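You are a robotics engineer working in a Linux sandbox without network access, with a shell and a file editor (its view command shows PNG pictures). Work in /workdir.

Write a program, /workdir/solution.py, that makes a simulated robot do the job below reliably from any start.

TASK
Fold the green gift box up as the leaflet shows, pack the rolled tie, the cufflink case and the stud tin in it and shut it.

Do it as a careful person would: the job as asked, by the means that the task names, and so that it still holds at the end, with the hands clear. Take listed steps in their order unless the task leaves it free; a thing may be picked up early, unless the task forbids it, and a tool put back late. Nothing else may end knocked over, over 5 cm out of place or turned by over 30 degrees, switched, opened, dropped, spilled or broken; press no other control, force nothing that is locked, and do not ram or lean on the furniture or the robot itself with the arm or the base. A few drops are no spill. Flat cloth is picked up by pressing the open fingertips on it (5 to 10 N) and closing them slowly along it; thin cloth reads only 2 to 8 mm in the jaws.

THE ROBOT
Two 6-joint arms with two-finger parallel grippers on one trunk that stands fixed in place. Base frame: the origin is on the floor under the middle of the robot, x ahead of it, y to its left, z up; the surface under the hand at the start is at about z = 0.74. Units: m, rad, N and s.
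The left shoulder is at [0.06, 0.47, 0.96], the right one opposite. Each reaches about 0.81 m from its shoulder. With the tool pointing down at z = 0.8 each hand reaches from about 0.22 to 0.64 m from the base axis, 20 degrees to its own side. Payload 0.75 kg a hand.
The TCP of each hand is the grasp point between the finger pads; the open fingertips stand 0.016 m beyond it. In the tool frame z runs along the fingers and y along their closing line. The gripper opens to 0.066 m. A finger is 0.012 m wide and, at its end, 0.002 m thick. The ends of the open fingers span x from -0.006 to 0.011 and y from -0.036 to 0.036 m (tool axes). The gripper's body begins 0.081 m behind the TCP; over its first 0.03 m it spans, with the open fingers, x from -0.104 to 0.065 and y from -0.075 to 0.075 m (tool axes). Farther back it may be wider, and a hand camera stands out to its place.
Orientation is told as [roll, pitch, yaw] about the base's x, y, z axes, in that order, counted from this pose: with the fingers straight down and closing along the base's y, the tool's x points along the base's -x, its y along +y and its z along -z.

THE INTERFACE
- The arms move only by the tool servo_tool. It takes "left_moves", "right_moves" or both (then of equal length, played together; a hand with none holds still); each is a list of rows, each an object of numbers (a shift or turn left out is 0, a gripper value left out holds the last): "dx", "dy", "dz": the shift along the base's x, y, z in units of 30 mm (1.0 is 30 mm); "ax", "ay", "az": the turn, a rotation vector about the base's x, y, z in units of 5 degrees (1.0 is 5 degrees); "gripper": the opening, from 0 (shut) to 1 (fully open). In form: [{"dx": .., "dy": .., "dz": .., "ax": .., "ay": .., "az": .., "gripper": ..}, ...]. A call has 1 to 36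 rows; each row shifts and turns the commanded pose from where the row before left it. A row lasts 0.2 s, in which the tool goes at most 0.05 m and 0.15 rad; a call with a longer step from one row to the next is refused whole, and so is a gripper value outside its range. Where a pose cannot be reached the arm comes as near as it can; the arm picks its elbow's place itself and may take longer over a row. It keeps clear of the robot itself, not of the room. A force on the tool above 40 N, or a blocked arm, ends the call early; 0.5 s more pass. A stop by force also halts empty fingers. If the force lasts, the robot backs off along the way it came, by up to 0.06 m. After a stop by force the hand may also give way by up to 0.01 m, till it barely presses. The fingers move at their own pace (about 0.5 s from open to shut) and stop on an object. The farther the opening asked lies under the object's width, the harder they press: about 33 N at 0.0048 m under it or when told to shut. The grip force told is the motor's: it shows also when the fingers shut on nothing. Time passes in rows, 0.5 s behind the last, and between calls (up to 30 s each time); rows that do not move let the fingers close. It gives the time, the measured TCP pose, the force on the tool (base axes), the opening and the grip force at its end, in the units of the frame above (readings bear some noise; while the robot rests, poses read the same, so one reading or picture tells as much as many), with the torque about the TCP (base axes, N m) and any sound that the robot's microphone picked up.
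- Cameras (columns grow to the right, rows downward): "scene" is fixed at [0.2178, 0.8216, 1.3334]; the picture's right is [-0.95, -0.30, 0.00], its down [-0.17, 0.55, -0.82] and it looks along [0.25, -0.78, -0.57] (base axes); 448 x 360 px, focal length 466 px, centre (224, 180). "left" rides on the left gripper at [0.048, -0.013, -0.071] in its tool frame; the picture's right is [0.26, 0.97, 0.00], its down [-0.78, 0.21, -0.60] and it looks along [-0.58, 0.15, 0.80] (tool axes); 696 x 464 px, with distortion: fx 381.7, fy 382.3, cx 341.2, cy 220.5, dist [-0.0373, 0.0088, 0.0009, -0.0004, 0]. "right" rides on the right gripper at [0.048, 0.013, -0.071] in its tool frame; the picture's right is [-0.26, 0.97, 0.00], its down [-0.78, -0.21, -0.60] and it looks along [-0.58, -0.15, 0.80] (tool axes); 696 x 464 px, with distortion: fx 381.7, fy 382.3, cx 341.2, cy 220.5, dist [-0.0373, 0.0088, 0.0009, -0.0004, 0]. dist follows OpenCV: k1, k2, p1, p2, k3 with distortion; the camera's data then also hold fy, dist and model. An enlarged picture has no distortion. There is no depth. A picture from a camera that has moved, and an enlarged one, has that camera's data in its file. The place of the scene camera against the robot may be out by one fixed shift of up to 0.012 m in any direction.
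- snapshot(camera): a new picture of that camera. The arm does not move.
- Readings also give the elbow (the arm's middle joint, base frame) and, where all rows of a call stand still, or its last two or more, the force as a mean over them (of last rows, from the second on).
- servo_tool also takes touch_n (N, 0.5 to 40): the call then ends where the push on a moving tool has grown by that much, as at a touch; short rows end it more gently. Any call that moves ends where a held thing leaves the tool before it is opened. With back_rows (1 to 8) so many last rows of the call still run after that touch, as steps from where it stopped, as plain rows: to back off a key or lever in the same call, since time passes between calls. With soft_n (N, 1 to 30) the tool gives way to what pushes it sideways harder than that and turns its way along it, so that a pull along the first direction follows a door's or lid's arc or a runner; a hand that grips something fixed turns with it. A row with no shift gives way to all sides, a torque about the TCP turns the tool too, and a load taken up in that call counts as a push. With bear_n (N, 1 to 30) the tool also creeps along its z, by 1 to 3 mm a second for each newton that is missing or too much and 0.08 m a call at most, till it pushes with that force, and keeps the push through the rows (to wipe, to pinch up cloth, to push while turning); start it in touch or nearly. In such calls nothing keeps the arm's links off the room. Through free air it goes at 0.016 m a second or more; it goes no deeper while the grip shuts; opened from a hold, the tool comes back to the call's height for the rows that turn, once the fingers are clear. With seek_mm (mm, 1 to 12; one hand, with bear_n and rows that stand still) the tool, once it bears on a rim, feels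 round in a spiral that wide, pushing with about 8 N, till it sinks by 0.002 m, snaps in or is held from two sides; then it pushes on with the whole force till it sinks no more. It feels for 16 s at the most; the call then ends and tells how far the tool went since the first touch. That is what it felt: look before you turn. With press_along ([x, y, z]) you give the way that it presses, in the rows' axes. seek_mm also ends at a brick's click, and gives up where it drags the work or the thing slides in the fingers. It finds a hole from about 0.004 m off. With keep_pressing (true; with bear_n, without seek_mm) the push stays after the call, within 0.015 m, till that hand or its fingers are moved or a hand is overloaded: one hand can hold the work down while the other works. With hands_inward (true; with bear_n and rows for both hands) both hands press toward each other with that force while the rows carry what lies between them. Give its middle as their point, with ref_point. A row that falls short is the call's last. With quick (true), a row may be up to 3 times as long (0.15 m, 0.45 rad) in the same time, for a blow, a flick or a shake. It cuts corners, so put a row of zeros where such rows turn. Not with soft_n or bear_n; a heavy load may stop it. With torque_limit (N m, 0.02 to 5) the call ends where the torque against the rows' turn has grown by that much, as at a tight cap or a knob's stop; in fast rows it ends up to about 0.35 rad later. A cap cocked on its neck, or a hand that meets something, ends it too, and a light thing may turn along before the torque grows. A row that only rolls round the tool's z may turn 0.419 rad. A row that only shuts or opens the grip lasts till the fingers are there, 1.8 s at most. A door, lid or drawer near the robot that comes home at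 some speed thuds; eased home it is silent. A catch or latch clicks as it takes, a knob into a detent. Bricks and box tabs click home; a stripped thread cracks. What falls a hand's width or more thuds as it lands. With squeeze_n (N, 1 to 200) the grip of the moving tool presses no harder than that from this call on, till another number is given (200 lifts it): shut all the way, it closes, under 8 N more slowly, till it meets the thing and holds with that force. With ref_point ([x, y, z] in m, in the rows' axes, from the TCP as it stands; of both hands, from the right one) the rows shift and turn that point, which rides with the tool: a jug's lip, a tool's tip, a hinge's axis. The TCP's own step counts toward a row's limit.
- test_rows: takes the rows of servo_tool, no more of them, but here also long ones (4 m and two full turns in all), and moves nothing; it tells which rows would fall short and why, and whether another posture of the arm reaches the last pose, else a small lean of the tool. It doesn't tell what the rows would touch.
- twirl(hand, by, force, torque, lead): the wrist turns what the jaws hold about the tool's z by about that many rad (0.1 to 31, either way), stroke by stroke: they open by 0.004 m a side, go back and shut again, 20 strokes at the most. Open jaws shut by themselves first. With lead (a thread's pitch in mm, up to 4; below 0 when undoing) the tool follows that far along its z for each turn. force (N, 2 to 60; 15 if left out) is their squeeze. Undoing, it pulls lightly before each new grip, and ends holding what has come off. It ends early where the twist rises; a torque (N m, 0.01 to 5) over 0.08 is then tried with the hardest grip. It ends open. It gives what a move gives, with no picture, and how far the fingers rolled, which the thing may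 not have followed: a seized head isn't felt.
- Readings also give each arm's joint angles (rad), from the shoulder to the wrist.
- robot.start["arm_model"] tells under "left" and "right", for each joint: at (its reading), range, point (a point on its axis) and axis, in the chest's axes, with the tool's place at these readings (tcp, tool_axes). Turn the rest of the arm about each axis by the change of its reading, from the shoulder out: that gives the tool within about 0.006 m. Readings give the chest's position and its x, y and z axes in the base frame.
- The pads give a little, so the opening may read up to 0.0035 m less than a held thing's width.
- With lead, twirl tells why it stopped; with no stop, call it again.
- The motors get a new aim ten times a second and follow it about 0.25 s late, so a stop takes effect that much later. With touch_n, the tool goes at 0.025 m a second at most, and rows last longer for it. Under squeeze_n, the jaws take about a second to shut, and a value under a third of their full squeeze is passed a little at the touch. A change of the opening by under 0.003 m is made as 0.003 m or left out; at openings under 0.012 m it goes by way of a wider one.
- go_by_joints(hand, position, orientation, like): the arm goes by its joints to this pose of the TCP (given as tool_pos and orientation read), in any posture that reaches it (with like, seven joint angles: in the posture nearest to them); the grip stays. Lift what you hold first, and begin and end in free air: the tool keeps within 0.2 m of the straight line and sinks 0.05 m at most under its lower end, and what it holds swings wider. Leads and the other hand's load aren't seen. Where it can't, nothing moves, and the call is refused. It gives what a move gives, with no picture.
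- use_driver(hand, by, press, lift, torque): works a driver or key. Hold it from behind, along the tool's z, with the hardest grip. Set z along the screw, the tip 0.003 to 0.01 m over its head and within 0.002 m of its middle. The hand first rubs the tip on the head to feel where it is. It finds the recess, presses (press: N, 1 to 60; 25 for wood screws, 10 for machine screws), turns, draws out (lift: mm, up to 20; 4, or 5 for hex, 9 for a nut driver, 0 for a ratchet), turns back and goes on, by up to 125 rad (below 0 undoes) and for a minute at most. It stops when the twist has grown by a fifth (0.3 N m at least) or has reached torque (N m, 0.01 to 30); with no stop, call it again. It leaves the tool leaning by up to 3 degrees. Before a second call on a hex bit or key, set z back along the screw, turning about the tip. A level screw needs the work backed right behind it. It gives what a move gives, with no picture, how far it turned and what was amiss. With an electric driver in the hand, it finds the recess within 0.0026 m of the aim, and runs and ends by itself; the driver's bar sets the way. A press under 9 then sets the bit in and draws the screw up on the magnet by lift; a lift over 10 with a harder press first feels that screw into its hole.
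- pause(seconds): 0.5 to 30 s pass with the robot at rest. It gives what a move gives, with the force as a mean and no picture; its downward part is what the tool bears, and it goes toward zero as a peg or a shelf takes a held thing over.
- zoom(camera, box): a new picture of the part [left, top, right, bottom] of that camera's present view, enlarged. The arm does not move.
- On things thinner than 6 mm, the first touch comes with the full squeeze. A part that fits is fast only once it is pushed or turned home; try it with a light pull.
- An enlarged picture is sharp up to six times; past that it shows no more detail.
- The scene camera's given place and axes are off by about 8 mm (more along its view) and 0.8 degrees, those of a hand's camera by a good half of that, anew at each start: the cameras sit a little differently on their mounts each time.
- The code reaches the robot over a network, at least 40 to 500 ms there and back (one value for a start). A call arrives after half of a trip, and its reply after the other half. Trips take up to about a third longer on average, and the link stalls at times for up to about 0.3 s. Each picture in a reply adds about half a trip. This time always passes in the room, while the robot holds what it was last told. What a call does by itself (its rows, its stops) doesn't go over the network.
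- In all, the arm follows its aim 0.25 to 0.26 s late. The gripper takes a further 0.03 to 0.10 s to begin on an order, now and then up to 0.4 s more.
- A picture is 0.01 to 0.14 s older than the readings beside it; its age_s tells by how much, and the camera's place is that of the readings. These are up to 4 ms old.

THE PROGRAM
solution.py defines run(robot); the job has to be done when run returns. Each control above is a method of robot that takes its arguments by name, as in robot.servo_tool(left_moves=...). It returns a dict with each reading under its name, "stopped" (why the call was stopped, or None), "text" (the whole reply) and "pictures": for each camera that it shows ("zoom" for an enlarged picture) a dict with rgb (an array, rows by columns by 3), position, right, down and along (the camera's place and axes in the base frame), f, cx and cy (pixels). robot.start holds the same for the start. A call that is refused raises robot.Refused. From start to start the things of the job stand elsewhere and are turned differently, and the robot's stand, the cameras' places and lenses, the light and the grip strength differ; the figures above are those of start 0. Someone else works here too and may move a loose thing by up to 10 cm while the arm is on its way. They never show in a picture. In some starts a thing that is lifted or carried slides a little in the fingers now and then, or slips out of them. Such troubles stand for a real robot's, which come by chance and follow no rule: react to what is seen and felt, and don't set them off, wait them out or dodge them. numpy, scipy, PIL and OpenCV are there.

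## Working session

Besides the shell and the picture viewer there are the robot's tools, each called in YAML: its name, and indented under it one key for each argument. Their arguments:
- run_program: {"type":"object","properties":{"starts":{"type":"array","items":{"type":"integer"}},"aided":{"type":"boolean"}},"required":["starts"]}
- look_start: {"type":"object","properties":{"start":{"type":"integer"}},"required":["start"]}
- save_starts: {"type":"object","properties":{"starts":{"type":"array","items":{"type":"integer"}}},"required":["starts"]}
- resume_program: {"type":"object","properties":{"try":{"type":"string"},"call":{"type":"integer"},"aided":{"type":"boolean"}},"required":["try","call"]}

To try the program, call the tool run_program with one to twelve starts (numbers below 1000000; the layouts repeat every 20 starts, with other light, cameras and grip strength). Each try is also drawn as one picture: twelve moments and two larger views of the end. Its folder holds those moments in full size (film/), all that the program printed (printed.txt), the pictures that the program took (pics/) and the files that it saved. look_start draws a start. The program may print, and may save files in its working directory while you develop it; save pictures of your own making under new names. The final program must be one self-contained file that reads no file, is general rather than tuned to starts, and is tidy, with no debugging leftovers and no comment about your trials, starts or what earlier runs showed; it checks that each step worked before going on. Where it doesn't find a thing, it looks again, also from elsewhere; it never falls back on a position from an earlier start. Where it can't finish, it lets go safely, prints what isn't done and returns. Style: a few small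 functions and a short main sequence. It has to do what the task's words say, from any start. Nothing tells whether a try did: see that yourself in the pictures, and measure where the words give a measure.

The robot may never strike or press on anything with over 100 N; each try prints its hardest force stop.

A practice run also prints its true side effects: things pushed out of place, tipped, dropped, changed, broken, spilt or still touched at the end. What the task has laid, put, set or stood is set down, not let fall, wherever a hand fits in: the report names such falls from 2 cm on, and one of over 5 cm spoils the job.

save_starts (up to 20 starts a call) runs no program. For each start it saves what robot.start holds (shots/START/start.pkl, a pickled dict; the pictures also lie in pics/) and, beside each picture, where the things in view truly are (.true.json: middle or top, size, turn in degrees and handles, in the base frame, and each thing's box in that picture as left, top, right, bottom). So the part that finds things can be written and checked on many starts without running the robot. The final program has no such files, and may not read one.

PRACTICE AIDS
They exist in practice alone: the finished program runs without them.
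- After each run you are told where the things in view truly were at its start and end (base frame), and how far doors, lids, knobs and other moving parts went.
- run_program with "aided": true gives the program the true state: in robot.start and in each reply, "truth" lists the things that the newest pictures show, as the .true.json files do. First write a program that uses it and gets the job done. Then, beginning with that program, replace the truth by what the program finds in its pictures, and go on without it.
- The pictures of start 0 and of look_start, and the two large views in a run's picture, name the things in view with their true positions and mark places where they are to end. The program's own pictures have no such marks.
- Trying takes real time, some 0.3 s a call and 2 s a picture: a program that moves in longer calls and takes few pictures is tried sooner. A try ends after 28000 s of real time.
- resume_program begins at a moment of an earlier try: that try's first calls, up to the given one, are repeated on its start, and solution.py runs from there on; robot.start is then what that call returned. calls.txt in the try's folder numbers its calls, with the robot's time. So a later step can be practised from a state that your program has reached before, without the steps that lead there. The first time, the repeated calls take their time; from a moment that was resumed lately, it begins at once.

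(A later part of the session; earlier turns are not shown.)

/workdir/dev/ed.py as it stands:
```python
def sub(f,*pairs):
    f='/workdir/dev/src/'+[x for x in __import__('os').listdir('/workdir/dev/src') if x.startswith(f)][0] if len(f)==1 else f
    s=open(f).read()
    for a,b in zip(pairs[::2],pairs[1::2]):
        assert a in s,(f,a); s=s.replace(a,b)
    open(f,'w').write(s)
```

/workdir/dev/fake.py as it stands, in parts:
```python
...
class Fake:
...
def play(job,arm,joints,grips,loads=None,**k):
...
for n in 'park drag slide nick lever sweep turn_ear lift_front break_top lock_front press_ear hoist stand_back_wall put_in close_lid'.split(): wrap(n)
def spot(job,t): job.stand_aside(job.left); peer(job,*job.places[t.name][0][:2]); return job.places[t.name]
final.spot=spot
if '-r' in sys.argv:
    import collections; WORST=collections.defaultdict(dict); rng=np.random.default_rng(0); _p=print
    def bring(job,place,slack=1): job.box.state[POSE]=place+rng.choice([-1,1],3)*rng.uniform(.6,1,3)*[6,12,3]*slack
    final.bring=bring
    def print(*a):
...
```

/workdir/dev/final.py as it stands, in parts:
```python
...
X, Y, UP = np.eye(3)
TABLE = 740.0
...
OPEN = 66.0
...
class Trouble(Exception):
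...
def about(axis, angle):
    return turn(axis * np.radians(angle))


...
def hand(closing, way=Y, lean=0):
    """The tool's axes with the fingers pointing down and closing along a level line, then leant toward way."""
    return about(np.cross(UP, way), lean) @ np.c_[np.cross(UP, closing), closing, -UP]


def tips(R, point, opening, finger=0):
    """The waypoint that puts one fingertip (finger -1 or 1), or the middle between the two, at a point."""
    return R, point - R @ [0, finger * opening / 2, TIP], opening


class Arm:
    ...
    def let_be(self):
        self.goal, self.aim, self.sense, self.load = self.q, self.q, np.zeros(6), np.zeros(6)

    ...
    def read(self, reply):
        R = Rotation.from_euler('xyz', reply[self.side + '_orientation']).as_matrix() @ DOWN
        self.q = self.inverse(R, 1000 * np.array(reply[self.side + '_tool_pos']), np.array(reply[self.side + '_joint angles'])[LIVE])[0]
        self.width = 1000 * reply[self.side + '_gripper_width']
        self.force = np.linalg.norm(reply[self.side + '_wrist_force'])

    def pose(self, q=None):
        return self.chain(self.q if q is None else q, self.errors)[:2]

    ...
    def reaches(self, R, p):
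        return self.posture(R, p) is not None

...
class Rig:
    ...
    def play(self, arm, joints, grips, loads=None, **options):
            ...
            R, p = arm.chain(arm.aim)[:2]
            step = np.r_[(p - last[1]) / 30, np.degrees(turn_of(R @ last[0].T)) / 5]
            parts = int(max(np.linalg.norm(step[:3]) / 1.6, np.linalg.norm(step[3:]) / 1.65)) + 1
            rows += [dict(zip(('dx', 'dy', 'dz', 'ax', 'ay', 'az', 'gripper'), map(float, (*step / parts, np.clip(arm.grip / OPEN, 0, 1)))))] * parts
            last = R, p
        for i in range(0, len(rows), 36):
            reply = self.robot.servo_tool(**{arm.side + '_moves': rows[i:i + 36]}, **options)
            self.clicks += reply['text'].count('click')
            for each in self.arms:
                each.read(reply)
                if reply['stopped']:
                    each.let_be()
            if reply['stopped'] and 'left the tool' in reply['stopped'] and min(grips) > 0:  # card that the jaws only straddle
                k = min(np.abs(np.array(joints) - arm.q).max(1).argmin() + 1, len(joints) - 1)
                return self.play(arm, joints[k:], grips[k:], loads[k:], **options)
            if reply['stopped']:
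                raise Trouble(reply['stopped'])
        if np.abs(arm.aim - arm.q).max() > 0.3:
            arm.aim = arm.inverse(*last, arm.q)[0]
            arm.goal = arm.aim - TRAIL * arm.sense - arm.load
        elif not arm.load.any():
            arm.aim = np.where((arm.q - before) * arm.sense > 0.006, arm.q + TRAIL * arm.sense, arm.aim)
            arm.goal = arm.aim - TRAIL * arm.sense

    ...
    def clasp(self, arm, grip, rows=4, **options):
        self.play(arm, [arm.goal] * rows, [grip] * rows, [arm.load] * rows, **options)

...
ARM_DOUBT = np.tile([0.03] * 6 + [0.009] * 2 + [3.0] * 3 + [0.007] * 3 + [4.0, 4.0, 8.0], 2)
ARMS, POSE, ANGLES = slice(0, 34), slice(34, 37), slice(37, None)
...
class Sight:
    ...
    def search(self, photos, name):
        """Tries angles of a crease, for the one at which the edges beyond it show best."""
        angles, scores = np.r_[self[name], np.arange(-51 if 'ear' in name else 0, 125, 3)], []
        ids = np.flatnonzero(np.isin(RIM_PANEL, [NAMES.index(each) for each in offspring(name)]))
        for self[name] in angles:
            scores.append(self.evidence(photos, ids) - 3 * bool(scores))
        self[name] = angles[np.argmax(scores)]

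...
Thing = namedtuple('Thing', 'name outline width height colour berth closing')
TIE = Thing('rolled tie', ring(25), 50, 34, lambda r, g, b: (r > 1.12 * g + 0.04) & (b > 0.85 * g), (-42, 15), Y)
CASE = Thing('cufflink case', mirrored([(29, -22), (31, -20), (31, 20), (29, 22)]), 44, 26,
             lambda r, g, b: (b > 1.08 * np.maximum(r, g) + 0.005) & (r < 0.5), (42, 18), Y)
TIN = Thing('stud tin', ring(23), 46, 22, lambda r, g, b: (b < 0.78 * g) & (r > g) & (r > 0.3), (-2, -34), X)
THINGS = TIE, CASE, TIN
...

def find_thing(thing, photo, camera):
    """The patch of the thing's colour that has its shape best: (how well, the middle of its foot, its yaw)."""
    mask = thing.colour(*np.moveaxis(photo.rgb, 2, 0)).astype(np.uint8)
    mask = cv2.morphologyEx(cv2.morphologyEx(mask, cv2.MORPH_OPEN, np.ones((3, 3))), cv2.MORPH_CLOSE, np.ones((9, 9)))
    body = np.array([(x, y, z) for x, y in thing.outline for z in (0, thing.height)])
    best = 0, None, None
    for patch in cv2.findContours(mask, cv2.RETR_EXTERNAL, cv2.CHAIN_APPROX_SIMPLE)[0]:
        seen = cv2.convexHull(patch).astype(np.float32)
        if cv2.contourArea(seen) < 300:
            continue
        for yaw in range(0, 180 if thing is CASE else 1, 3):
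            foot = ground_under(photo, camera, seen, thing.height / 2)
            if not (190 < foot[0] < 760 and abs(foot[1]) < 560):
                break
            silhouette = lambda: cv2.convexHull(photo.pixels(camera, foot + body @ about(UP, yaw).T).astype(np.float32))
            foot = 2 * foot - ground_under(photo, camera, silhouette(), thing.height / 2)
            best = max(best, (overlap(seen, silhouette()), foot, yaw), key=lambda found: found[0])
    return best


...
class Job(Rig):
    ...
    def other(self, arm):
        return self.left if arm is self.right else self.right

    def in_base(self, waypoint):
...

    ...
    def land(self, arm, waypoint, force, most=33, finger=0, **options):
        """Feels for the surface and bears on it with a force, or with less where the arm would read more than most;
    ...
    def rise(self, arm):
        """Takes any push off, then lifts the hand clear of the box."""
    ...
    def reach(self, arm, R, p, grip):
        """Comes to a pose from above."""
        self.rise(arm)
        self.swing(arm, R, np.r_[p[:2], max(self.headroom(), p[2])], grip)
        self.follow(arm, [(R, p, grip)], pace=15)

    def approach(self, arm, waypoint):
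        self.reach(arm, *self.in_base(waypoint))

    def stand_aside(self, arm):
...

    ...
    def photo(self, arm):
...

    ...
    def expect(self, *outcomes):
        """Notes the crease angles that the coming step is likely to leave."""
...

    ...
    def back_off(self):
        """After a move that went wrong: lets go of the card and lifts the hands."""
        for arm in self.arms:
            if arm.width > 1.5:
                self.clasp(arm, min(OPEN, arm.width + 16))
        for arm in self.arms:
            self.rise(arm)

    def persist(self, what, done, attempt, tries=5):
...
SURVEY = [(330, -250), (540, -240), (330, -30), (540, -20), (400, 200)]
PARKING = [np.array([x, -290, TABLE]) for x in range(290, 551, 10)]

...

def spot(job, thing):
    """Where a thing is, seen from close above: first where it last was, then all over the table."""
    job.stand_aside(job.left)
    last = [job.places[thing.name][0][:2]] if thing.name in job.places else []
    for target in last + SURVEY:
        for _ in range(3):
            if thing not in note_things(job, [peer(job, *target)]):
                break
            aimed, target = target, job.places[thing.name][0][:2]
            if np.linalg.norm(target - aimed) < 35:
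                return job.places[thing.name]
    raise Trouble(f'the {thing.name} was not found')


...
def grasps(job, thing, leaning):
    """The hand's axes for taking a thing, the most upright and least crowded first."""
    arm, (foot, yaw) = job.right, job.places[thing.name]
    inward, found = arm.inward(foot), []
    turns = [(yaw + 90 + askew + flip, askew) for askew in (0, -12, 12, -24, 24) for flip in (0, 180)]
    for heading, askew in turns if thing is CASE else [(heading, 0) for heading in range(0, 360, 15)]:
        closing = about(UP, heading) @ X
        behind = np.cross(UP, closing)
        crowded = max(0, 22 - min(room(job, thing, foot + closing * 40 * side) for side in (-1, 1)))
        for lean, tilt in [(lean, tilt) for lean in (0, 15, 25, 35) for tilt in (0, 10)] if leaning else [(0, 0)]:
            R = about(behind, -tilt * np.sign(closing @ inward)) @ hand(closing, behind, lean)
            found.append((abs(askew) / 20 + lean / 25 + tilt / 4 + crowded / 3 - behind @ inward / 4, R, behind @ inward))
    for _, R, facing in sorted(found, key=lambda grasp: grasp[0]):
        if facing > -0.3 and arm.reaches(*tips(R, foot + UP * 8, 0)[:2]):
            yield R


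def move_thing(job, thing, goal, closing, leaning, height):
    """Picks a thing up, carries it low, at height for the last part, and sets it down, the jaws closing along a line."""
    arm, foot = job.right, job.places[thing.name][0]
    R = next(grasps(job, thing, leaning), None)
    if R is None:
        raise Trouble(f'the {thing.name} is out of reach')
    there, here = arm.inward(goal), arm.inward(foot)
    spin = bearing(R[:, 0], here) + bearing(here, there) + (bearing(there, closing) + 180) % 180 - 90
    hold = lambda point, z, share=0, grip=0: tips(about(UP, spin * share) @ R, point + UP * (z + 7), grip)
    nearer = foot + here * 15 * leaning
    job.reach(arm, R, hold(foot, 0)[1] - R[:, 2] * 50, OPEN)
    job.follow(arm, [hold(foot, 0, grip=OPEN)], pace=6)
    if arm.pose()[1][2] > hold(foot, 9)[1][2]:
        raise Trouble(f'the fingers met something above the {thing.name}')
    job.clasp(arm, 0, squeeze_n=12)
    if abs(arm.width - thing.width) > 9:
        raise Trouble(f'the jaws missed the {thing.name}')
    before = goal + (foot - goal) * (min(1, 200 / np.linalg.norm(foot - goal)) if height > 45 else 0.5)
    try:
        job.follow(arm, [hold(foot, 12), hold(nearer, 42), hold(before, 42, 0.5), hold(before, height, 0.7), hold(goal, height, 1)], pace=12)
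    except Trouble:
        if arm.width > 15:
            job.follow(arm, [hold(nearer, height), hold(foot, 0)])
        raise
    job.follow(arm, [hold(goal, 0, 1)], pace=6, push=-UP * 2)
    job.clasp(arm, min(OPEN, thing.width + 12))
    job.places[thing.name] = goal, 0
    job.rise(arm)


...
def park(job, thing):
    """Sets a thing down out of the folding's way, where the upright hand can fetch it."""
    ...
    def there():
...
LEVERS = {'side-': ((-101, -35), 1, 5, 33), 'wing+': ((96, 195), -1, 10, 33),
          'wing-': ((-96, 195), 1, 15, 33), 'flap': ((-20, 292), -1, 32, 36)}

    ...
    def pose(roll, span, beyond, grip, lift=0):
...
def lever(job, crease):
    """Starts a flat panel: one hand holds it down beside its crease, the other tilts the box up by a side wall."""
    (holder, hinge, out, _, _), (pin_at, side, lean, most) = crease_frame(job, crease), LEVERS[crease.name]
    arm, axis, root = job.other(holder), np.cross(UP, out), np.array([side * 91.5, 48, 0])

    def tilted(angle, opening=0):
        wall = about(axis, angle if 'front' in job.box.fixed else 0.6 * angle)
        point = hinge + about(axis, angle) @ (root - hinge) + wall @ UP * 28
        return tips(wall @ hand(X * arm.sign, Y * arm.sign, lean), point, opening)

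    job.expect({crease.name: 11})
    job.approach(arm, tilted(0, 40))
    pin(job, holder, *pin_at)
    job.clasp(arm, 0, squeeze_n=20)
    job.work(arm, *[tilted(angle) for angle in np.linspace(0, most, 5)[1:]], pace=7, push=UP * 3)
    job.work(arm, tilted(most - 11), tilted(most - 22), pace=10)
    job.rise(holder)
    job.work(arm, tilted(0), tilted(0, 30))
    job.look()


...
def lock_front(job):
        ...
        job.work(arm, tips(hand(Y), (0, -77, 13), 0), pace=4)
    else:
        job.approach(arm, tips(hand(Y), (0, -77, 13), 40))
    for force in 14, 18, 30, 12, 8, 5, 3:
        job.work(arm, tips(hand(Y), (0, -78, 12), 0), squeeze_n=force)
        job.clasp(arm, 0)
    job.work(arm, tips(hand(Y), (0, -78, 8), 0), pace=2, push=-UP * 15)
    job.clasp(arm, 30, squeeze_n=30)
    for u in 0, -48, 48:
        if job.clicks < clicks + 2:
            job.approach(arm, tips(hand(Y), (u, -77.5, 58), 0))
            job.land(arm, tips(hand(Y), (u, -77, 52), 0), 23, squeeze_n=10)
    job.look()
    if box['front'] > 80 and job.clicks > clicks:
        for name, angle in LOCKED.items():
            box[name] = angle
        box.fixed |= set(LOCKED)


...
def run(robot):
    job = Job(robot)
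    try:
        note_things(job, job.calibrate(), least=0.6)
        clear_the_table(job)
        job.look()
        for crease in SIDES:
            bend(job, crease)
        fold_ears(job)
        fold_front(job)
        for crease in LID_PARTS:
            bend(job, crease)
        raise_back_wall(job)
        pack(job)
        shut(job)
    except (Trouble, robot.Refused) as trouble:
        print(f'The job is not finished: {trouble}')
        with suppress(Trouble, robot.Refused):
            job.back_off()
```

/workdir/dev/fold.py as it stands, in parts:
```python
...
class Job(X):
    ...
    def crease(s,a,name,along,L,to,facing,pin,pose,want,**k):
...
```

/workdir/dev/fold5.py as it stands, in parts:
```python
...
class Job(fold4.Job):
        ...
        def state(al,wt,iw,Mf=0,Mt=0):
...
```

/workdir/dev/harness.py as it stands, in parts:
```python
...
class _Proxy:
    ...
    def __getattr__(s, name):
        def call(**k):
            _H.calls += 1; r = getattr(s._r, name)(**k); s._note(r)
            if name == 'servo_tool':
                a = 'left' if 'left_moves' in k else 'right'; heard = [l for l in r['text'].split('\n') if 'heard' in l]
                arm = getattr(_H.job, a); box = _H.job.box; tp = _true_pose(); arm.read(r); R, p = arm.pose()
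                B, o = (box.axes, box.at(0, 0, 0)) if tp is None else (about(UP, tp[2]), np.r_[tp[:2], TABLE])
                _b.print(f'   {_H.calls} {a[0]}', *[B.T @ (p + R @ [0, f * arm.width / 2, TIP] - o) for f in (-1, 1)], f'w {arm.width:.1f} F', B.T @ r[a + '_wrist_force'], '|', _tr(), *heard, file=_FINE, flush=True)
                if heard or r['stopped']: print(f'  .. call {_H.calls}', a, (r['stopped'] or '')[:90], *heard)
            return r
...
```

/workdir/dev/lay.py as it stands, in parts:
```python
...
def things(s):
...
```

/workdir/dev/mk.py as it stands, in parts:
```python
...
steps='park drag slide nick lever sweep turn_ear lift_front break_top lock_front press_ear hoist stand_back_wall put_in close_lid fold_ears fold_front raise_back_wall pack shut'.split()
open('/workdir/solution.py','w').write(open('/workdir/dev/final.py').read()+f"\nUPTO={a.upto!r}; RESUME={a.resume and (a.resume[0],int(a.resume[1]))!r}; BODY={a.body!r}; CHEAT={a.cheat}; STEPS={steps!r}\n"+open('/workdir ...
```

```bash
cd /workdir; grep -rh "out of reach" runs/07[45]*/*.txt | cut -c1-500 | head -5; grep -rl "approached as far" runs/*/*.txt | head; sed -n '/turn_ear back ear+/,$p' runs/073_start32/fine.txt | cut -c1-170 | head -60
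```

```text
STOPPED None | POS [0.6069, -0.2323, 0.8492] [0.3339, 0.1179, 1.0304] | ['right hand out of reach, approached as far as the arm can: row 7 (row 7: joint 2 at its end (1 is at the shoulder); short by 0.011 m and 0.0 rad)', "right joints allow a turn about the tool's z of: [2.618, -3.316]"] ['right hand out of reach, approached as far as the arm can', "right joints allow a turn about the tool's z of"]
runs/074_start27/printed.txt
turn_ear back ear+ t=819
drag (345, 5, 0) t=819
   372 l [-33.6  25.7 112.9] [ 32.3  26.  112.9] w 65.9 F [ 2.6 -3.3  4.2] | [373.  29.   3.] s-=81 s+=82 fe-=80 fe+=-29 be-=79 be+=-29 w-=1
   373 l [-28.3  23.   14.2] [37.6 23.  14.2] w 65.9 F [ 1.7 -3.6  3. ] | [373.  29.   3.] s-=81 s+=82 fe-=80 fe+=-29 be-=79 be+=-29 w-=1
   374 l [-28.7  21.8   5.4] [37.2 21.7  5.9] w 65.9 F [-7.  13.1 12. ] | [375.  26.   3.] s-=81 s+=82 fe-=80 fe+=-29 be-=78 be+=-29 w-=1
   375 l [-28.6  21.6   5.4] [36.7 22.3  5.7] w 65.3 F [ 4.5 -0.7 19.6] | [375.  26.   3.] s-=81 s+=82 fe-=80 fe+=-29 be-=78 be+=-29 w-=1
   376 l [-28.6  21.7   5.5] [36.7 22.5  5.5] w 65.3 F [ 3.4 -1.4 20.8] | [375.  26.   3.] s-=81 s+=82 fe-=80 fe+=-29 be-=78 be+=-29 w-=1
   377 l [-31.7  21.3   5.5] [33.9 21.3  5.8] w 65.6 F [ 4.8 13.7 23.7] | [346.   2.   1.] s-=81 s+=82 fe-=80 fe+=-29 be-=78 be+=-29 w-=1
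   378 l [-29.3  22.    6.1] [36.6 21.4  7.1] w 65.9 F [-2.6  3.6 -2.3] | [345.  -1.   1.] s-=81 s+=82 fe-=80 fe+=-29 be-=78 be+=-29 w-=1
   379 l [-28.6  22.9  93. ] [37.3 22.5 92.8] w 65.9 F [-1.3  0.5 -6.3] | [345.  -1.   1.] s-=81 s+=82 fe-=80 fe+=-29 be-=78 be+=-29 w-=1
   380 l [-28.4  22.7  93.4] [37.5 22.3 93.3] w 65.9 F [-0.1 -0.1 -6.2] | [345.  -1.   1.] s-=81 s+=82 fe-=80 fe+=-29 be-=78 be+=-29 w-=1
   381 l [-28.   22.4  94. ] [37.9 22.  93.9] w 65.9 F [-0.8 -0.7 -6.5] | [345.  -1.   1.] s-=81 s+=82 fe-=80 fe+=-29 be-=78 be+=-29 w-=1
   382 r [  5.  -44.7 272. ] [-32.5   8.5 282.5] w 65.9 F [11.9 16.   7.7] | [345.  -1.   1.] s-=81 s+=82 fe-=80 fe+=-29 be-=78 be+=-29 w-=1
   383 l [-27.6  21.5  95.3] [38.3 21.1 95.4] w 65.9 F [ 1.3 -2.2 -5.4] | [345.  -1.   1.] s-=81 s+=82 fe-=80 fe+=-29 be-=78 be+=-29 w-=1
   385 r [  4.6 -45.1 271.7] [-32.9   8.1 282. ] w 65.9 F [11.3 15.5  4.9] | [345.  -1.   1.] s-=81 s+=82 fe-=80 fe+=-29 be-=78 be+=-29 w-=1
    look 0.87 [386] err [ 4.3  1.3 -0.2] | [345.  -1.   1.] s-=81 s+=82 fe-=80 fe+=-29 be-=78 be+=-29 w-=1 | 
   387 l [-48.  -74.3   8.1] [ 17.4 -66.4   8. ] w 65.9 F [  6.9 -18.2  -0.6] | [349. -65.   2.] s-=81 s+=81 fe-=79 fe+=-29 be-=78 be+=-29 w-=1
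  .. call 387 left stopped in row 16 (left hand): the force on the tool passed its limit at 40 N (the reading
turn the back ear+ in: stopped in row 16 (left hand): the force on the tool passed its limit at 40 N (the readings are from after the stop); the commanded pose is now the
   388 l [-48.3 -74.4   7.9] [ 17.2 -66.6   7.9] w 65.9 F [  5.4 -13.6  -1.2] | [349. -64.   2.] s-=81 s+=81 fe-=79 fe+=-29 be-=78 be+=-29 w-=1
   389 r [  1.4  17.8 272.1] [-35.1  71.6 282.4] w 65.9 F [0.8 2.8 1.6] | [349. -64.   2.] s-=81 s+=81 fe-=79 fe+=-29 be-=78 be+=-29 w-=1
   390 l [-47.  -69.1  37.2] [ 18.4 -61.   37. ] w 65.9 F [  7.2 -17.5  -6.2] | [349. -63.   2.] s-=81 s+=81 fe-=79 fe+=-29 be-=78 be+=-29 w-=1
   391 l [-47.5 -67.5  36.8] [ 17.9 -59.4  36.6] w 65.9 F [  7.1 -14.6  -5.6] | [349. -63.   2.] s-=81 s+=81 fe-=79 fe+=-29 be-=78 be+=-29 w-=1
   392 l [-58.8 -44.6  21.4] [  6.8 -39.   18.4] w 65.9 F [ 4.2 -8.4 -4.9] | [345. -55.   2.] s-=81 s+=81 fe-=79 fe+=-29 be-=78 be+=-29 w-=1
   393 l [-55.5 -43.7  25.3] [ 10.1 -38.   22.6] w 65.9 F [  8.3 -18.9  -6.2] | [345. -55.   2.] s-=81 s+=81 fe-=79 fe+=-29 be-=78 be+=-29 w-=1
   394 r [-27.7 -77.9 304.6] [-89.  -53.7 305.6] w 65.9 F [ 8.4 10.7  4.1] | [345. -55.   2.] s-=81 s+=81 fe-=79 fe+=-29 be-=78 be+=-29 w-=1
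   395 l [-55.4 -43.2  25.8] [ 10.2 -37.5  23.1] w 65.9 F [  6.2 -15.   -5.4] | [345. -55.   2.] s-=81 s+=81 fe-=79 fe+=-29 be-=78 be+=-29 w-=1
   397 r [-28.2 -79.  304.3] [-89.5 -54.9 305.2] w 65.9 F [ 8.1 11.3  5.3] | [345. -55.   2.] s-=81 s+=81 fe-=79 fe+=-29 be-=78 be+=-29 w-=1
    look 0.84 [398] err [ 4.5  1.3 -0.4] | [345. -55.   2.] s-=81 s+=81 fe-=79 fe+=-29 be-=78 be+=-29 w-=1 | 
turn_ear back ear+ t=865
drag (345, 5, 0) t=865
   399 r [  35.3 -133.   114. ] [ -30.6 -131.9  115.2] w 65.9 F [1.4 3.  3.7] | [345. -55.   2.] s-=81 s+=81 fe-=79 fe+=-29 be-=78 be+=-29 w-=1
   400 r [  46.5 -118.7   39.3] [ -19.3 -117.6   36. ] w 65.9 F [ 1.2 -1.  30. ] | [345. -55.   2.] s-=81 s+=81 fe-=79 fe+=-29 be-=78 be+=-29 w-=1
   401 r [  46.1 -119.3   37.9] [ -19.6 -117.9   34.5] w 65.9 F [-3.4 -3.2  0.9] | [345. -54.   2.] s-=81 s+=81 fe-=79 fe+=-29 be-=78 be+=-29 w-=1
  .. call 401 right stopped in row 6 (right hand): the force on the tool passed its limit at 40 N (the reading
bring the box into place: stopped in row 6 (right hand): the force on the tool passed its limit at 40 N (the readings are from after the stop) (hand on the other arm); th
   402 l [-51.8 -28.7   9.1] [ 13.7 -22.3   6. ] w 65.9 F [-4.6  9.2  0.5] | [345. -54.   2.] s-=81 s+=81 fe-=79 fe+=-29 be-=78 be+=-29 w-=1
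   403 r [  46.4 -119.2   38.2] [ -19.4 -117.8   34.8] w 65.9 F [-1.9 -1.9  0.5] | [345. -54.   2.] s-=81 s+=81 fe-=79 fe+=-29 be-=78 be+=-29 w-=1
   404 l [-56.5 -10.1  23. ] [ 8.8 -2.9 17.5] w 65.9 F [  5.8 -11.7  -0.2] | [345. -54.   2.] s-=81 s+=81 fe-=79 fe+=-29 be-=78 be+=-29 w-=1
  .. call 404 left stopped in row 9 (left hand): the arm was blocked (hand on the other arm); the commanded p
turn the back ear+ in: stopped in row 9 (left hand): the arm was blocked (hand on the other arm); the commanded pose is now the measured one
   405 l [-56.5  -9.6  22.2] [ 8.8 -2.4 16.7] w 65.9 F [  4.5 -10.3  -0.1] | [345. -54.   2.] s-=81 s+=81 fe-=79 fe+=-29 be-=78 be+=-29 w-=1
   406 r [  51.  -118.2   47.9] [ -14.8 -115.8   43.7] w 65.9 F [-1.3 -1.3  1.4] | [345. -54.   2.] s-=81 s+=81 fe-=79 fe+=-29 be-=78 be+=-29 w-=1
   407 l [-62.9   9.3  45.8] [ 2.  17.5 37.7] w 65.9 F [ 2.  -2.9  0.5] | [345. -54.   2.] s-=81 s+=81 fe-=79 fe+=-29 be-=78 be+=-29 w-=1
  .. call 407 left stopped in row 8 (left hand): the arm was blocked (hand on the other arm); the commanded p
The job is not finished: stopped in row 8 (left hand): the arm was blocked (hand on the other arm); the commanded pose is now the measured one
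   408 l [-63.    8.5  45.4] [ 1.9 16.7 37.2] w 65.9 F [ 2.1 -0.5  1. ] | [345. -54.   2.] s-=81 s+=81 fe-=79 fe+=-29 be-=78 be+=-29 w-=1
   409 r [  54.6 -115.8   57.3] [ -11.  -112.7   52.3] w 65.9 F [-0.8 -1.1  1.1] | [345. -54.   2.] s-=81 s+=81 fe-=79 fe+=-29 be-=78 be+=-29 w-=1
   410 l [-66.5  24.5  69.1] [-2.1 34.6 59.4] w 65.9 F [ -3.2  10.6 -26. ] | [345. -54.   2.] s-=81 s+=81 fe-=79 fe+=-29 be-=78 be+=-29 w-=1
   411 r [  57.7 -114.3  112.9] [  -7.8 -109.9  107.3] w 65.9 F [-3.  -3.5 -5.7] | [345. -54.   2.] s-=81 s+=81 fe-=79 fe+=-29 be-=78 be+=-29 w-=1
END t=898 calls 411 wall 748 from 03:49:57 cpu 53 [345. -54.   2.] s-=81 s+=81 fe-=79 fe+=-29 be-=78 be+=-29 w-=1 [('rolled tie', [0.46, -0.291, 0.757]), ('cufflink case'
```

```bash
cd /workdir; sed -n '/^lever flap/,/look/p' runs/073_start26/fine.txt | cut -c1-150 | head -42 | sed 's/s-=.*w-=[0-9]*//'; grep -n "tie" runs/073_start27/out.txt | head -5; grep -n -i "tie" runs/073_start27/printed.txt | head
```

```text
lever flap t=1361
   599 r [-76.2  47.9 113.3] [-115.1   48.   113.4] w 38.9 F [0.8 1.7 5.1] | [381. -74.  -4.] s-=91 s+=89 fe-=90 fe+=90 be-=80 be+=81 F=89 T=86 I=93 w
   600 r [-69.8  50.   28.5] [-108.7   50.2   28.3] w 38.9 F [-4.  -6.6  5.6] | [381. -74.  -4.] s-=91 s+=89 fe-=90 fe+=90 be-=80 be+=81 F=89 T=86 I=9
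   601 l [-29.7 298.2 114.4] [-12.  298.4 114.4] w 17.7 F [0.2 1.  3.2] | [381. -74.  -4.] 
   602 l [-19.  297.8  15. ] [-19.  297.8  15. ] w 0.0 F [-7.1  3.4  4.1] | [381. -74.  -4.] s-=91 s+=89 fe-=90 fe+=90 be-=80 be+=81 F=89 T=86 I=93 w-
   603 l [-18.4 296.5   6.6] [-18.4 296.5   6.6] w 0.0 F [-13.5   6.4  15.2] | [381. -74.  -4.] s-=91 s+=89 fe-=90 fe+=90 be-=80 be+=81 F=89 T=86 I=93
   604 l [-18.3 296.5   6.5] [-18.3 296.5   6.5] w 0.0 F [ 5.2 -3.2 21.5] | [381. -74.  -4.] s-=91 s+=89 fe-=90 fe+=90 be-=80 be+=81 F=89 T=86 I=93 w-
   605 l [-18.3 296.8   6.3] [-18.3 296.8   6.3] w 0.0 F [10.2 -5.7 30.6] | [381. -74.  -4.] s-=91 s+=89 fe-=90 fe+=90 be-=80 be+=81 F=89 T=86 I=93 w-
   606 l [-18.4 296.7   6.4] [-18.4 296.7   6.4] w 0.0 F [ 6.8 -2.3 24.8] | [381. -74.  -4.] s-=91 s+=89 fe-=90 fe+=90 be-=80 be+=81 F=89 T=86 I=93 w-
   607 r [-88.7  51.3  27.7] [-90.8  51.4  27.7] w 2.1 F [-1.1 -3.3  7. ] | [383. -74.  -4.] s-=91 s+=89 fe-=90 fe+=90 be-=80 be+=81 F=89 T=86 I=93 w-
   608 r [-92.   49.6 154.2] [-94.1  49.6 154.3] w 2.1 F [-3.7 -9.  -0.6] | [387. -14.  -4.] s-=90 s+=89 fe-=90 fe+=90 be-=80 be+=81 F=89 T=86 I=93 B=
bend the flap panel: a pose is out of reach
   609 r [-82.3 113.5 158.4] [-100.4  113.7  158.4] w 18.1 F [-1.8 -5.3  0.4] | [382. -76.  -4.] s-=90 s+=89 fe-=90 fe+=90 be-=80 be+=80 F=89 T=86 I=9
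  .. call 609 right  heard: thud
   610 l [-19.9 298.8   7. ] [-19.9 298.8   7. ] w 0.0 F [-1.5  1.4 -3.1] | [382. -76.  -4.] s-=90 s+=89 fe-=90 fe+=90 be-=80 be+=80 F=89 T=86 I=93 L=
   611 l [-23.  299.5 113.1] [-23.  299.5 113.1] w 0.0 F [-1.7  0.2 -7.9] | [382. -76.  -4.] s-=90 s+=89 fe-=90 fe+=90 be-=80 be+=80 F=89 T=86 I=93 w-
   612 r [-84.3 108.3 127.8] [-102.4  108.6  128.1] w 18.1 F [ 3.9 11.6 -2.8] | [382. -76.  -4.] s-=90 s+=89 fe-=90 fe+=90 be-=80 be+=80 F=89 T=86 I=9
   613 l [-61.9 357.7 302.7] [  3.7 350.6 303.1] w 66.0 F [-0.1  0.3 -7. ] | [382. -76.  -4.] s-=90 s+=89 fe-=90 fe+=90 be-=80 be+=80 F=89 T=86 I=93 w
   614 r [ -27.1 -113.2  311. ] [ -93.1 -112.8  312.1] w 66.0 F [ 6.9 10.   4.1] | [382. -76.  -4.] s-=90 s+=89 fe-=90 fe+=90 be-=80 be+=80 F=89 T=86 
   615 l [-61.8 357.4 305.5] [  3.8 350.2 306.3] w 66.0 F [ 0.4  1.1 -5.2] | [382. -76.  -4.] s-=90 s+=89 fe-=90 fe+=90 be-=80 be+=80 F=89 T=86 I=93 w
   617 r [ -27.3 -114.4  310.9] [ -93.3 -114.   311.8] w 66.0 F [ 7.3 10.2  4.5] | [382. -76.  -4.] s-=90 s+=89 fe-=90 fe+=90 be-=80 be+=80 F=89 T=86 
    look 0.87 [618] err [2.2 3.7 0.2] | [382. -76.  -4.]  w+=96 fl=8 | T~80 I~99
lever flap t=1408
   619 r [-73.3  45.1 113.2] [-112.4   45.5  113.2] w 39.1 F [0.6 1.1 4.2] | [382. -76.  -4.] s-=90 s+=89 fe-=90 fe+=90 be-=80 be+=80 F=89 T=86 I=93 w
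   620 r [-68.3  51.5  29.8] [-107.4   51.7   29.6] w 39.1 F [-3.4 -7.1  5. ] | [382. -76.  -4.] s-=90 s+=89 fe-=90 fe+=90 be-=80 be+=80 F=89 T=86 I=9
   621 l [-32.1 297.7 114.6] [-11.  297.9 114.5] w 21.1 F [ 0.2 -0.8  3.3] | [382. -76.  -4.] s-=90 s+=89 fe-=90 fe+=90 be-=80 be+=80 F=89 T=86 I=93 w
   622 l [-21.  297.2  12.7] [-20.7 297.2  12.7] w 0.3 F [ 3.2 -0.5  4.1] | [382. -76.  -4.] s-=90 s+=89 fe-=90 fe+=90 be-=80 be+=80 F=89 T=86 I=93 w-
   623 l [-18.9 296.1   7. ] [-18.6 296.1   7. ] w 0.3 F [-9.1  6.1  9.9] | [383. -76.  -4.] s-=90 s+=89 fe-=90 fe+=90 be-=80 be+=80 F=89 T=86 I=93 w-
   624 l [-18.5 297.3   6.7] [-18.2 297.3   6.7] w 0.3 F [ 4.9 -4.4 14.8] | [382. -76.  -4.] s-=90 s+=89 fe-=90 fe+=90 be-=80 be+=80 F=89 T=86 I=93 w-
   625 l [-18.6 297.5   6.4] [-18.3 297.5   6.4] w 0.3 F [ 6.4 -2.9 26.9] | [382. -76.  -4.] s-=90 s+=89 fe-=90 fe+=90 be-=80 be+=80 F=89 T=86 I=93 w-
   626 l [-18.7 297.4   6.5] [-18.4 297.4   6.5] w 0.3 F [ 3.5 -1.3 17.3] | [382. -76.  -4.] s-=90 s+=89 fe-=90 fe+=90 be-=80 be+=80 F=89 T=86 I=93 w-
   627 r [-89.4  53.2  29.4] [-91.5  53.2  29.4] w 2.1 F [-1.9 -0.3  1.2] | [386. -75.  -4.] s-=90 s+=89 fe-=90 fe+=90 be-=80 be+=80 F=89 T=86 I=93 w-
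   628 r [-91.9  55.1 157.8] [-94.   55.  157.7] w 2.1 F [ -5.7 -16.3  -3.9] | [389. -18.  -4.] s-=90 s+=89 fe-=90 fe+=90 be-=80 be+=80 F=89 T=86 I=93
   629 r [-89.3  57.3  78.2] [-91.4  57.3  78.2] w 2.1 F [ 7.2 15.8 -5.8] | [382. -70.  -4.] s-=90 s+=89 fe-=90 fe+=90 be-=80 be+=80 F=89 T=86 I=93 B=
   630 l [-18.  289.9   8.7] [-17.7 289.9   8.7] w 0.3 F [ 0.1 -1.3 -6. ] | [382. -71.  -4.] s-=90 s+=89 fe-=90 fe+=90 be-=80 be+=80 F=89 T=86 I=93 B=
   631 l [-16.6 293.  112.9] [-16.3 293.  112.9] w 0.3 F [-1.   0.2 -7.3] | [381. -71.  -4.] s-=90 s+=89 fe-=90 fe+=90 be-=80 be+=80 F=89 T=86 I=93 B=
   632 r [-76.4  48.   32. ] [-106.4   48.    32. ] w 30.0 F [1.2 2.2 3.1] | [382. -74.  -4.] s-=90 s+=89 fe-=90 fe+=90 be-=80 be+=80 F=89 T=86 I=93 w
   633 r [-74.2  49.6 113.9] [-104.2   49.6  113.9] w 30.0 F [ 0.  -0.1 -7.6] | [382. -74.  -4.] s-=90 s+=89 fe-=90 fe+=90 be-=80 be+=80 F=89 T=86 I=9
   634 l [-62.5 351.5 306.8] [  3.1 344.1 306.8] w 66.0 F [-0.3  1.4 -6.4] | [382. -74.  -4.] s-=90 s+=89 fe-=90 fe+=90 be-=80 be+=80 F=89 T=86 I=93 w
   635 r [ -22.4 -116.9  308.8] [ -88.4 -115.7  308.5] w 66.0 F [ 1.5  2.  -5.4] | [382. -74.  -4.] s-=90 s+=89 fe-=90 fe+=90 be-=80 be+=80 F=89 T=86 
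   636 l [-62.8 351.3 309.5] [  2.7 344.  309.9] w 66.0 F [ 1.8  0.  -3.7] | [382. -74.  -4.] s-=90 s+=89 fe-=90 fe+=90 be-=80 be+=80 F=89 T=86 I=93 w
   638 r [ -21.8 -117.7  310.4] [ -87.8 -116.4  309.9] w 66.0 F [ 2.1  3.4 -4.1] | [382. -74.  -4.] s-=90 s+=89 fe-=90 fe+=90 be-=80 be+=80 F=89 T=86 
9:park rolled tie t=145
10:    spot rolled tie [77] [ 212.5 -157.1] 0 err [4.5 1.9]  z 0.757 tilt 0
11:set the rolled tie aside: the fingers met something above the rolled tie
13:park rolled tie t=168
14:    spot rolled tie [93] [ 212.5 -156.3] 0 err [4.5 2.7]  z 0.757 tilt 0
```

```bash
cd /workdir; python3 - <<'E'
import sys; sys.path.insert(0,'dev')
from ed import sub
sub('b',"""            for each in self.arms:
                each.read(reply)
                if reply['stopped']:
                    each.let_be()
            if reply['stopped'] and 'left the tool' in reply['stopped'] and min(grips) > 0:  # card that the jaws only straddle
                k = min(np.abs(np.array(joints) - arm.q).max(1).argmin() + 1, len(joints) - 1)
                return self.play(arm, joints[k:], grips[k:], loads[k:], **options)
            if reply['stopped']:
                raise Trouble(reply['stopped'])
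""","""            stop = reply['stopped'] or ('out of reach' in reply['text']) * f'the {arm.side} arm fell short'
            for each in self.arms:
                each.read(reply)
                if stop:
                    each.let_be()
            if 'left the tool' in stop and min(grips) > 0:  # card that the jaws only straddle
                k = min(np.abs(np.array(joints) - arm.q).max(1).argmin() + 1, len(joints) - 1)
                return self.play(arm, joints[k:], grips[k:], loads[k:], **options)
            if stop:
                raise Trouble(stop)
""")
sub('d',"np.arange(-51 if 'ear' in name else 0, 125, 3)","np.arange(-51 if 'ear' in name else 0, 93 if name == 'back' else 125, 3)")
sub('e',"lambda r, g, b: (r > 1.12 * g + 0.04) & (b > 0.85 * g), (-42, 15), Y)","lambda r, g, b, k: (r > 1.12 * k * g + 0.04) & (b > 0.85 * g), (-42, 15), Y)",
"lambda r, g, b: (b > 1.08 * np.maximum","lambda r, g, b, k: (b > 1.08 * k * np.maximum",
"lambda r, g, b: (b < 0.78 * g)","lambda r, g, b, k: (b * k < 0.78 * g)",
'''def find_thing(thing, photo, camera):
    """The patch of the thing's colour that has its shape best: (how well, the middle of its foot, its yaw)."""
    mask = thing.colour(*np.moveaxis(photo.rgb, 2, 0)).astype(np.uint8)
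    mask = cv2.morphologyEx(cv2.morphologyEx(mask, cv2.MORPH_OPEN, np.ones((3, 3))), cv2.MORPH_CLOSE, np.ones((9, 9)))
    body''','''def patches(thing, photo):
    """The outlines of what has a thing's colour, judged both leniently and strictly."""
    for strictness in 1, 1.28:
        mask = thing.colour(*np.moveaxis(photo.rgb, 2, 0), strictness).astype(np.uint8)
        mask = cv2.morphologyEx(cv2.morphologyEx(mask, cv2.MORPH_OPEN, np.ones((3, 3))), cv2.MORPH_CLOSE, np.ones((9, 9)))
        yield from cv2.findContours(mask, cv2.RETR_EXTERNAL, cv2.CHAIN_APPROX_SIMPLE)[0]


def find_thing(thing, photo, camera):
    """The patch of the thing's colour that has its shape best: (how well, the middle of its foot, its yaw)."""
    body''',
"for patch in cv2.findContours(mask, cv2.RETR_EXTERNAL, cv2.CHAIN_APPROX_SIMPLE)[0]:\n        seen","for patch in patches(thing, photo):\n        seen",
"190 < foot[0]","150 < foot[0]")
sub('f','''        """Comes to a pose from above."""
        self.rise(arm)
''','''        """Comes to a pose from above, with the other hand out of the way if it hovers there."""
        hover = self.other(arm).pose()[1]
        if hover[2] > TABLE + 230 and np.hypot(*(hover - p)[:2]) < 220:
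            self.stand_aside(self.other(arm))
        self.rise(arm)
''',
'''        """After a move that went wrong: lets go of the card and lifts the hands."""
        for arm in self.arms:
            if arm.width > 1.5:
                self.clasp(arm, min(OPEN, arm.width + 16))
        for arm in self.arms:
            self.rise(arm)
''','''        """After a move that went wrong: lets go and takes the hands away, the upper one first."""
        for arm in sorted(self.arms, key=lambda arm: -arm.pose()[1][2]) * 2:
            with suppress(Trouble, self.robot.Refused):
                self.clasp(arm, min(OPEN, arm.width + 16) if arm.width > 1.5 else 0)
                self.stand_aside(arm)
''')
sub('z','''        with suppress(Trouble, robot.Refused):
            job.back_off()''','''        job.back_off()''')
sub('g',"range(290, 551, 10)","range(320, 551, 10)",
"""        for lean, tilt in [(lean, tilt) for lean in (0, 15, 25, 35) for tilt in (0, 10)] if leaning else [(0, 0)]:
            R = about(behind, -tilt * np.sign(closing @ inward)) @ hand(closing, behind, lean)
            found.append((abs(askew) / 20 + lean / 25 + tilt / 4 + crowded / 3 - behind @ inward / 4, R, behind @ inward))
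    for _, R, facing in sorted(found, key=lambda grasp: grasp[0]):
        if facing > -0.3 and arm.reaches(*tips(R, foot + UP * 8, 0)[:2]):
            yield R
""","""        for lean, tilt in [(lean, tilt) for lean in (0, 15, 25, 35, -20, -35) for tilt in (0, 10)] if leaning else [(0, 0)]:
            R = about(behind, -tilt * np.sign(closing @ inward)) @ hand(closing, behind, lean)
            cramped = max(0, 230 + min(30, 45 * abs(closing[0])) + 70 * R[0, 2] - foot[0])  # by the robot's own stand
            cost = abs(askew) / 20 + abs(lean) / 25 + tilt / 4 + crowded / 3 + cramped / 4 - behind @ inward / 4
            found.append((cost, R, behind @ inward))
    for _, R, facing in sorted(found, key=lambda grasp: grasp[0]):
        if facing > -0.3 and arm.reaches(*tips(R, foot + UP * 8, 0)[:2]):
            yield R
""",
"    nearer = foot + here * 15 * leaning\n","    nearer = foot + (here * 15 if foot[0] > 300 else X * 25) * leaning\n")
sub('h',"""    job.expect({crease.name: 11})
    job.approach(arm, tilted(0, 40))""","""    while most > 26 and not arm.reaches(*job.in_base(tilted(most))[:2]):
        most -= 1
    job.expect({crease.name: 11})
    job.approach(arm, tilted(0, 40))""","32, 36)}","32, 35)}")
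sub('i',"""    for u in 0, -48, 48:
        if job.clicks < clicks + 2:
            job.approach(arm, tips(hand(Y), (u, -77.5, 58), 0))
            job.land(arm, tips(hand(Y), (u, -77, 52), 0), 23, squeeze_n=10)
""","""    job.stand_aside(job.left)
    for u in 0, -48, 48:
        if u == 0 or job.clicks < clicks + 2:
            job.approach(arm, tips(hand(-X), (u, -78, 58), 0))
            job.land(arm, tips(hand(-X), (u, -78, 52), 0), 23, squeeze_n=10)
""")
sub('j',"""    spot(job, thing)
    move_thing(job, thing, job.box.at""","""    if spot(job, thing)[0][0] < 270 or next(grasps(job, thing, False), None) is None:
        park(job, thing)
    move_thing(job, thing, job.box.at""")
sub('dev/harness.py',"heard = [l for l in r['text'].split('\\n') if 'heard' in l]","heard = [l[:170] for l in r['text'].split('\\n') if 'heard' in l or 'out of reach' in l]")
E
python3 dev/fake.py -r 0 1 2 3 4 5 6 8 9 10 11 12 13 2>&1 | cut -c1-220
```

```text
set the cufflink case aside: a pose is out of reach
set the cufflink case aside: a pose is out of reach
set the cufflink case aside: a pose is out of reach
set the cufflink case aside: a pose is out of reach
set the cufflink case aside: a pose is out of reach
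TROUBLE could not set the cufflink case aside
   JUMP right ['g', 'park', 'move_thing', 'follow'] [[ 25.  38.  92.  32.  18. -43.]
 [ 27.  38.  93.  21.  16. -28.]
 [ 28.  37.  93.   7.  14.  -8.]
 [ 30.  38.  93. -10.  15.  14.]
 [ 29.  37.  95. -16.  14.  22.]
 [ 29.  36.  97. -23.  14.  31.]]
 {'llim4': 0, 'rlim1': 11, 'lelbow': 30, 'rlim4': 12}
park cufflink case {'rlim1': 4, 'r-leaf': -42, 'rpitch': 14}
nick side+ {'llim5': 9, 'l-leaf': 23}
sweep side+ {'hands': 24, 'l-leaf': 24}
sweep side- {'r-plate': 8, 'hands': 24, 'rlim1': 13}
turn_ear front ear+ {'rlim1': 4, 'r-leaf': 7, 'relbow': 32}
lever wing+ {'r-plate': 20, 'l-leaf': 6}
sweep wing+ {'l-leaf': 7, 'hands': 15, 'rlim1': 11}
lever wing- {'r-leaf': 4, 'l-plate': 11, 'rlim1': 10}
sweep wing- {'rlim1': 6, 'l-plate': 8}
sweep flap {'hands': 14, 'rlim1': 11}
put_in cufflink case {'rlim1': 7}
lever side- {'l-leaf': 20, 'r-plate': 22}
turn_ear back ear- {'l-plate': 15}
lever flap {'r-plate': 24}
hoist {'llim1': 7, 'lelbow': 27}
park rolled tie {'r-leaf': -105, 'rlim1': 2, 'relbow': 32}
park stud tin {'rlim1': 6, 'r-leaf': 13, 'rpitch': 14, 'r-plate': 19}
turn_ear back ear+ {'llim1': 7}
press_ear back ear- {'l-plate': 25}
press_ear back ear+ {'llim1': 13}
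```

```bash
cd /workdir; grep -n "leaf" dev/clear.py; python3 dev/fake.py -p $(seq 0 19) 2>&1 | cut -c1-200 | grep -v "cal \|drag {"
```

```text
32:        d=foot+0.6*(P[:,2]-740)-P[:,0]; i=d.argmin(); out[side[0]+'-leaf']=(d[i],L[i])
start 0
   JUMP right ['g', 'park', 'move_thing', 'follow'] [[ 22.  38.  92.  40.  22. -58.]
 [ 24.  37.  94.  33.  18. -45.]
 [ 25.  37.  94.  20.  15. -27.]
 [ 27.  37.  95.   2.  14.  -3.]
 [ 27.  36.  97.  -8.  13.  10.]
 [ 27.  35.  99. -19.  12.  24.]]
  park cufflink case {'rlim1': 2, 'rpitch': 12}
  parked [array([ 450., -290.]), array([ 550., -290.]), array([ 360., -290.])]
  drag (330, 55, 0) {'llim1': 4, 'l-leaf': (13, 'finger')}
  drag (330, 55, 0) {'l-plate': (24, 'rail')}
  drags  l-130(267) l230(312) r-130(305) l230(321) r-130(319) l55(367) r-130(369)
start 1
  parked [array([ 550., -290.]), array([ 370., -290.]), array([ 460., -290.])]
  drags  r-130(329) r-130(349) l230(360)
start 2
  park cufflink case {'rlim1': 14, 'r-leaf': (21, 'd405')}
  park stud tin {'rlim1': 14}
  parked [array([ 360., -290.]), array([ 550., -290.]), array([ 450., -290.])]
  drag (330, 55, 0) {'l-leaf': (-64, 'finger')}
  drags  l230(303) r-130(321) l230(318) r-130(323) r-130(358)
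start 3
  park rolled tie {'r-leaf': (-87, 'finger'), 'rlim1': 10}
  parked [array([ 550., -290.]), array([ 370., -290.]), array([ 460., -290.])]
  drags  l55(325) l55(373) r-130(376) l230(371)
start 4
  park rolled tie {'rlim1': 1, 'r-leaf': (-105, 'd405'), 'relbow': 32}
  park cufflink case {'rlim1': 4}
  parked [array([ 520., -290.]), array([ 390., -290.]), array([ 460., -290.])]
  drags  l55(321) r-130(319) l55(367) r-130(369)
start 5
  park stud tin {'rlim1': 6, 'r-leaf': (13, 'finger')}
  parked [array([ 460., -290.]), array([ 370., -290.]), array([ 550., -290.])]
  drags  l55(325) l55(374) r-130(377) l230(371)
start 6
   JUMP right ['g', 'park', 'move_thing', 'follow'] [[ 25.  42.  84.  22.  21. -31.]
 [ 25.  41.  87.  16.  18. -23.]
 [ 27.  40.  87.   1.  17.  -1.]
 [ 29.  41.  87. -15.  18.  21.]
 [ 28.  39.  90. -20.  17.  27.]
 [ 28.  38.  92. -25.  17.  34.]]
  park cufflink case {'rlim1': 0, 'r-leaf': (-82, 'd405')}
  parked [array([ 360., -290.]), array([ 550., -290.]), array([ 450., -290.])]
  drag (330, 55, 0) {'l-leaf': (1, 'finger')}
  drags  l55(327) r-130(362)
start 7
  park rolled tie {'rlim1': 14}
  parked [array([ 550., -290.]), array([ 460., -290.]), array([ 360., -290.])]
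  drag (330, 55, 0) {'l-plate': (16, 'rail'), 'lpitch': 14}
  drags  l230(298) r-130(288) l230(318) r-130(314) l230(322) l55(368) r-130(369)
start 8
  park rolled tie {'rlim1': 4, 'r-leaf': (6, 'd405')}
  park stud tin {'r-plate': (19, 'rail')}
  parked [array([ 550., -290.]), array([ 370., -290.]), array([ 460., -290.])]
  drag (330, 55, 0) {'r-plate': (22, 'rail')}
  drags  r-130(322) l55(327) r-130(348) l230(359)
start 9
   JUMP right ['g', 'park', 'move_thing', 'follow'] [[ 25.  39.  91.  30.  19. -42.]
 [ 27.  38.  92.  20.  16. -27.]
 [ 28.  38.  92.   5.  15.  -7.]
 [ 30.  38.  92. -10.  15.  14.]
 [ 29.  37.  94. -16.  15.  22.]
 [ 29.  36.  96. -23.  14.  30.]]
  park cufflink case {'rlim1': 4, 'r-leaf': (-42, 'd405')}
  park rolled tie {'rlim1': 2}
  parked [array([ 450., -290.]), array([ 550., -290.]), array([ 360., -290.])]
  drag (330, 55, 0) {'l-leaf': (7, 'finger')}
  drags  l55(310) l230(304) r-130(321) l230(319) r-130(357)
start 10
  parked [array([ 390., -290.]), array([ 550., -290.]), array([ 474., -268.])]
  drag (330, 55, 0) {'l-plate': (23, 'rail')}
  drags  l230(317) r-130(316) l55(367) r-130(369)
start 11
  parked [array([ 550., -290.]), array([ 370., -290.]), array([ 460., -290.])]
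  drags  l55(324) r-130(345) l230(359)
start 12
  park cufflink case {'rlim1': 8, 'r-leaf': (-3, 'finger')}
  park rolled tie {'r-leaf': (-69, 'd405'), 'rlim1': 9}
  park stud tin {'rlim1': 12}
  parked [array([ 450., -290.]), array([ 550., -290.]), array([ 360., -290.])]
  drag (330, 55, 0) {'l-leaf': (-108, 'finger')}
  drag (330, 55, 0) {'r-plate': (15, 'rail')}
  drags  l230(224) r-130(299) l230(293) r-130(319) l230(316) r-130(322) r-130(358)
start 13
  park cufflink case {'r-leaf': (-42, 'd405'), 'rlim1': 10}
  parked [array([ 360., -290.]), array([ 550., -290.]), array([ 450., -290.])]
  drags  l230(331) r-130(350) l230(360)
start 14
  park stud tin {'r-leaf': (-42, 'finger'), 'rlim1': 6}
  parked [array([ 400., -277.]), array([ 320., -290.]), array([ 550., -290.])]
  drag (330, 55, 0) {'llim1': 9}
  drags  l-130(329) l230(324) r-130(355)
start 15
  park stud tin {'r-leaf': (-109, 'finger'), 'rlim1': 5}
  parked [array([ 360., -290.]), array([ 460., -290.]), array([ 550., -290.])]
  drags  l230(331) r-130(348) l230(359)
start 16
  park cufflink case {'rlim1': 10}
  parked [array([ 393., -344.]), array([ 320., -290.]), array([ 550., -290.])]
  drag (330, 55, 0) {'r-leaf': (-37, 'finger'), 'rlim1': 3}
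  drags  r-130(299) l230(319) r-130(315) l230(322) l55(368) r-130(369)
start 17
  park rolled tie {'r-leaf': (-67, 'd405'), 'rlim1': 12}
  park cufflink case {'rlim1': 9}
  parked [array([ 530., -290.]), array([ 410., -290.]), array([ 320., -290.])]
  drag (330, 55, 0) {'l-leaf': (-67, 'finger')}
  drags  l230(311) r-130(321) l230(317) r-130(323) r-130(358)
start 18
  park stud tin {'r-leaf': (-56, 'd405')}
  parked [array([ 572., -323.]), array([ 317., -360.]), array([ 490., -290.])]
  drags  l230(334) l55(332) r-130(349) l230(360)
start 19
  parked [array([ 550., -290.]), array([ 411., -302.]), array([ 320., -290.])]
  drags  r-130(331) l230(327) r-130(353)
```

```bash
cd /workdir; cat > dev/t16.py <<'E'
"""which places of things can be parked / fetched (kinematics only)"""
import sys; sys.argv=['x']; exec(open('/workdir/dev/fake.py').read().split("V='-v'")[0]); V=False
import traceback, collections
clear.report=lambda *a:{}
rng=np.random.default_rng(1); cases=[]
for n in range(20):
    T={**things(n+20),**things(n)}
    for t in THINGS:
        c=T.get(t.name,{'centre':[.208,-.159],'yaw':0}); cases.append((n,t,1000*np.array(c['centre'][:2]),c['yaw']))
_p=print; print=lambda *a:None; final.print=print
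bad=collections.Counter()
for rep in range(4):
  for n,t,xy,yaw in cases:
    job=Job(Fake(n)); job.box.state[POSE]=400,200,0
    for a in job.arms: a.errors=rng.normal(size=11)*ARM_DOUBT[:11]*.7
    xy=xy+rng.normal(size=2)*(4 if rep<3 else 40)
    job.places={t.name:(np.r_[xy,TABLE],yaw)}
    try: final.park(job,t)
    except Trouble as e:
        _p(rep,n,t.name,xy.round(),round(yaw),e,[(f.name,f.lineno) for f in traceback.extract_tb(sys.exc_info()[2])[-3:]])
E
time python3 dev/t16.py
```

```text
3 7 rolled tie [ 168. -172.] 0 a pose is out of reach [('park', 843), ('move_thing', 824), ('follow', 196)]
3 9 cufflink case [ 683. -111.] -97 the cufflink case is out of reach [('g', 38), ('park', 843), ('move_thing', 810)]
real	1m9.332s
user	1m9.297s
sys	0m0.200s
```

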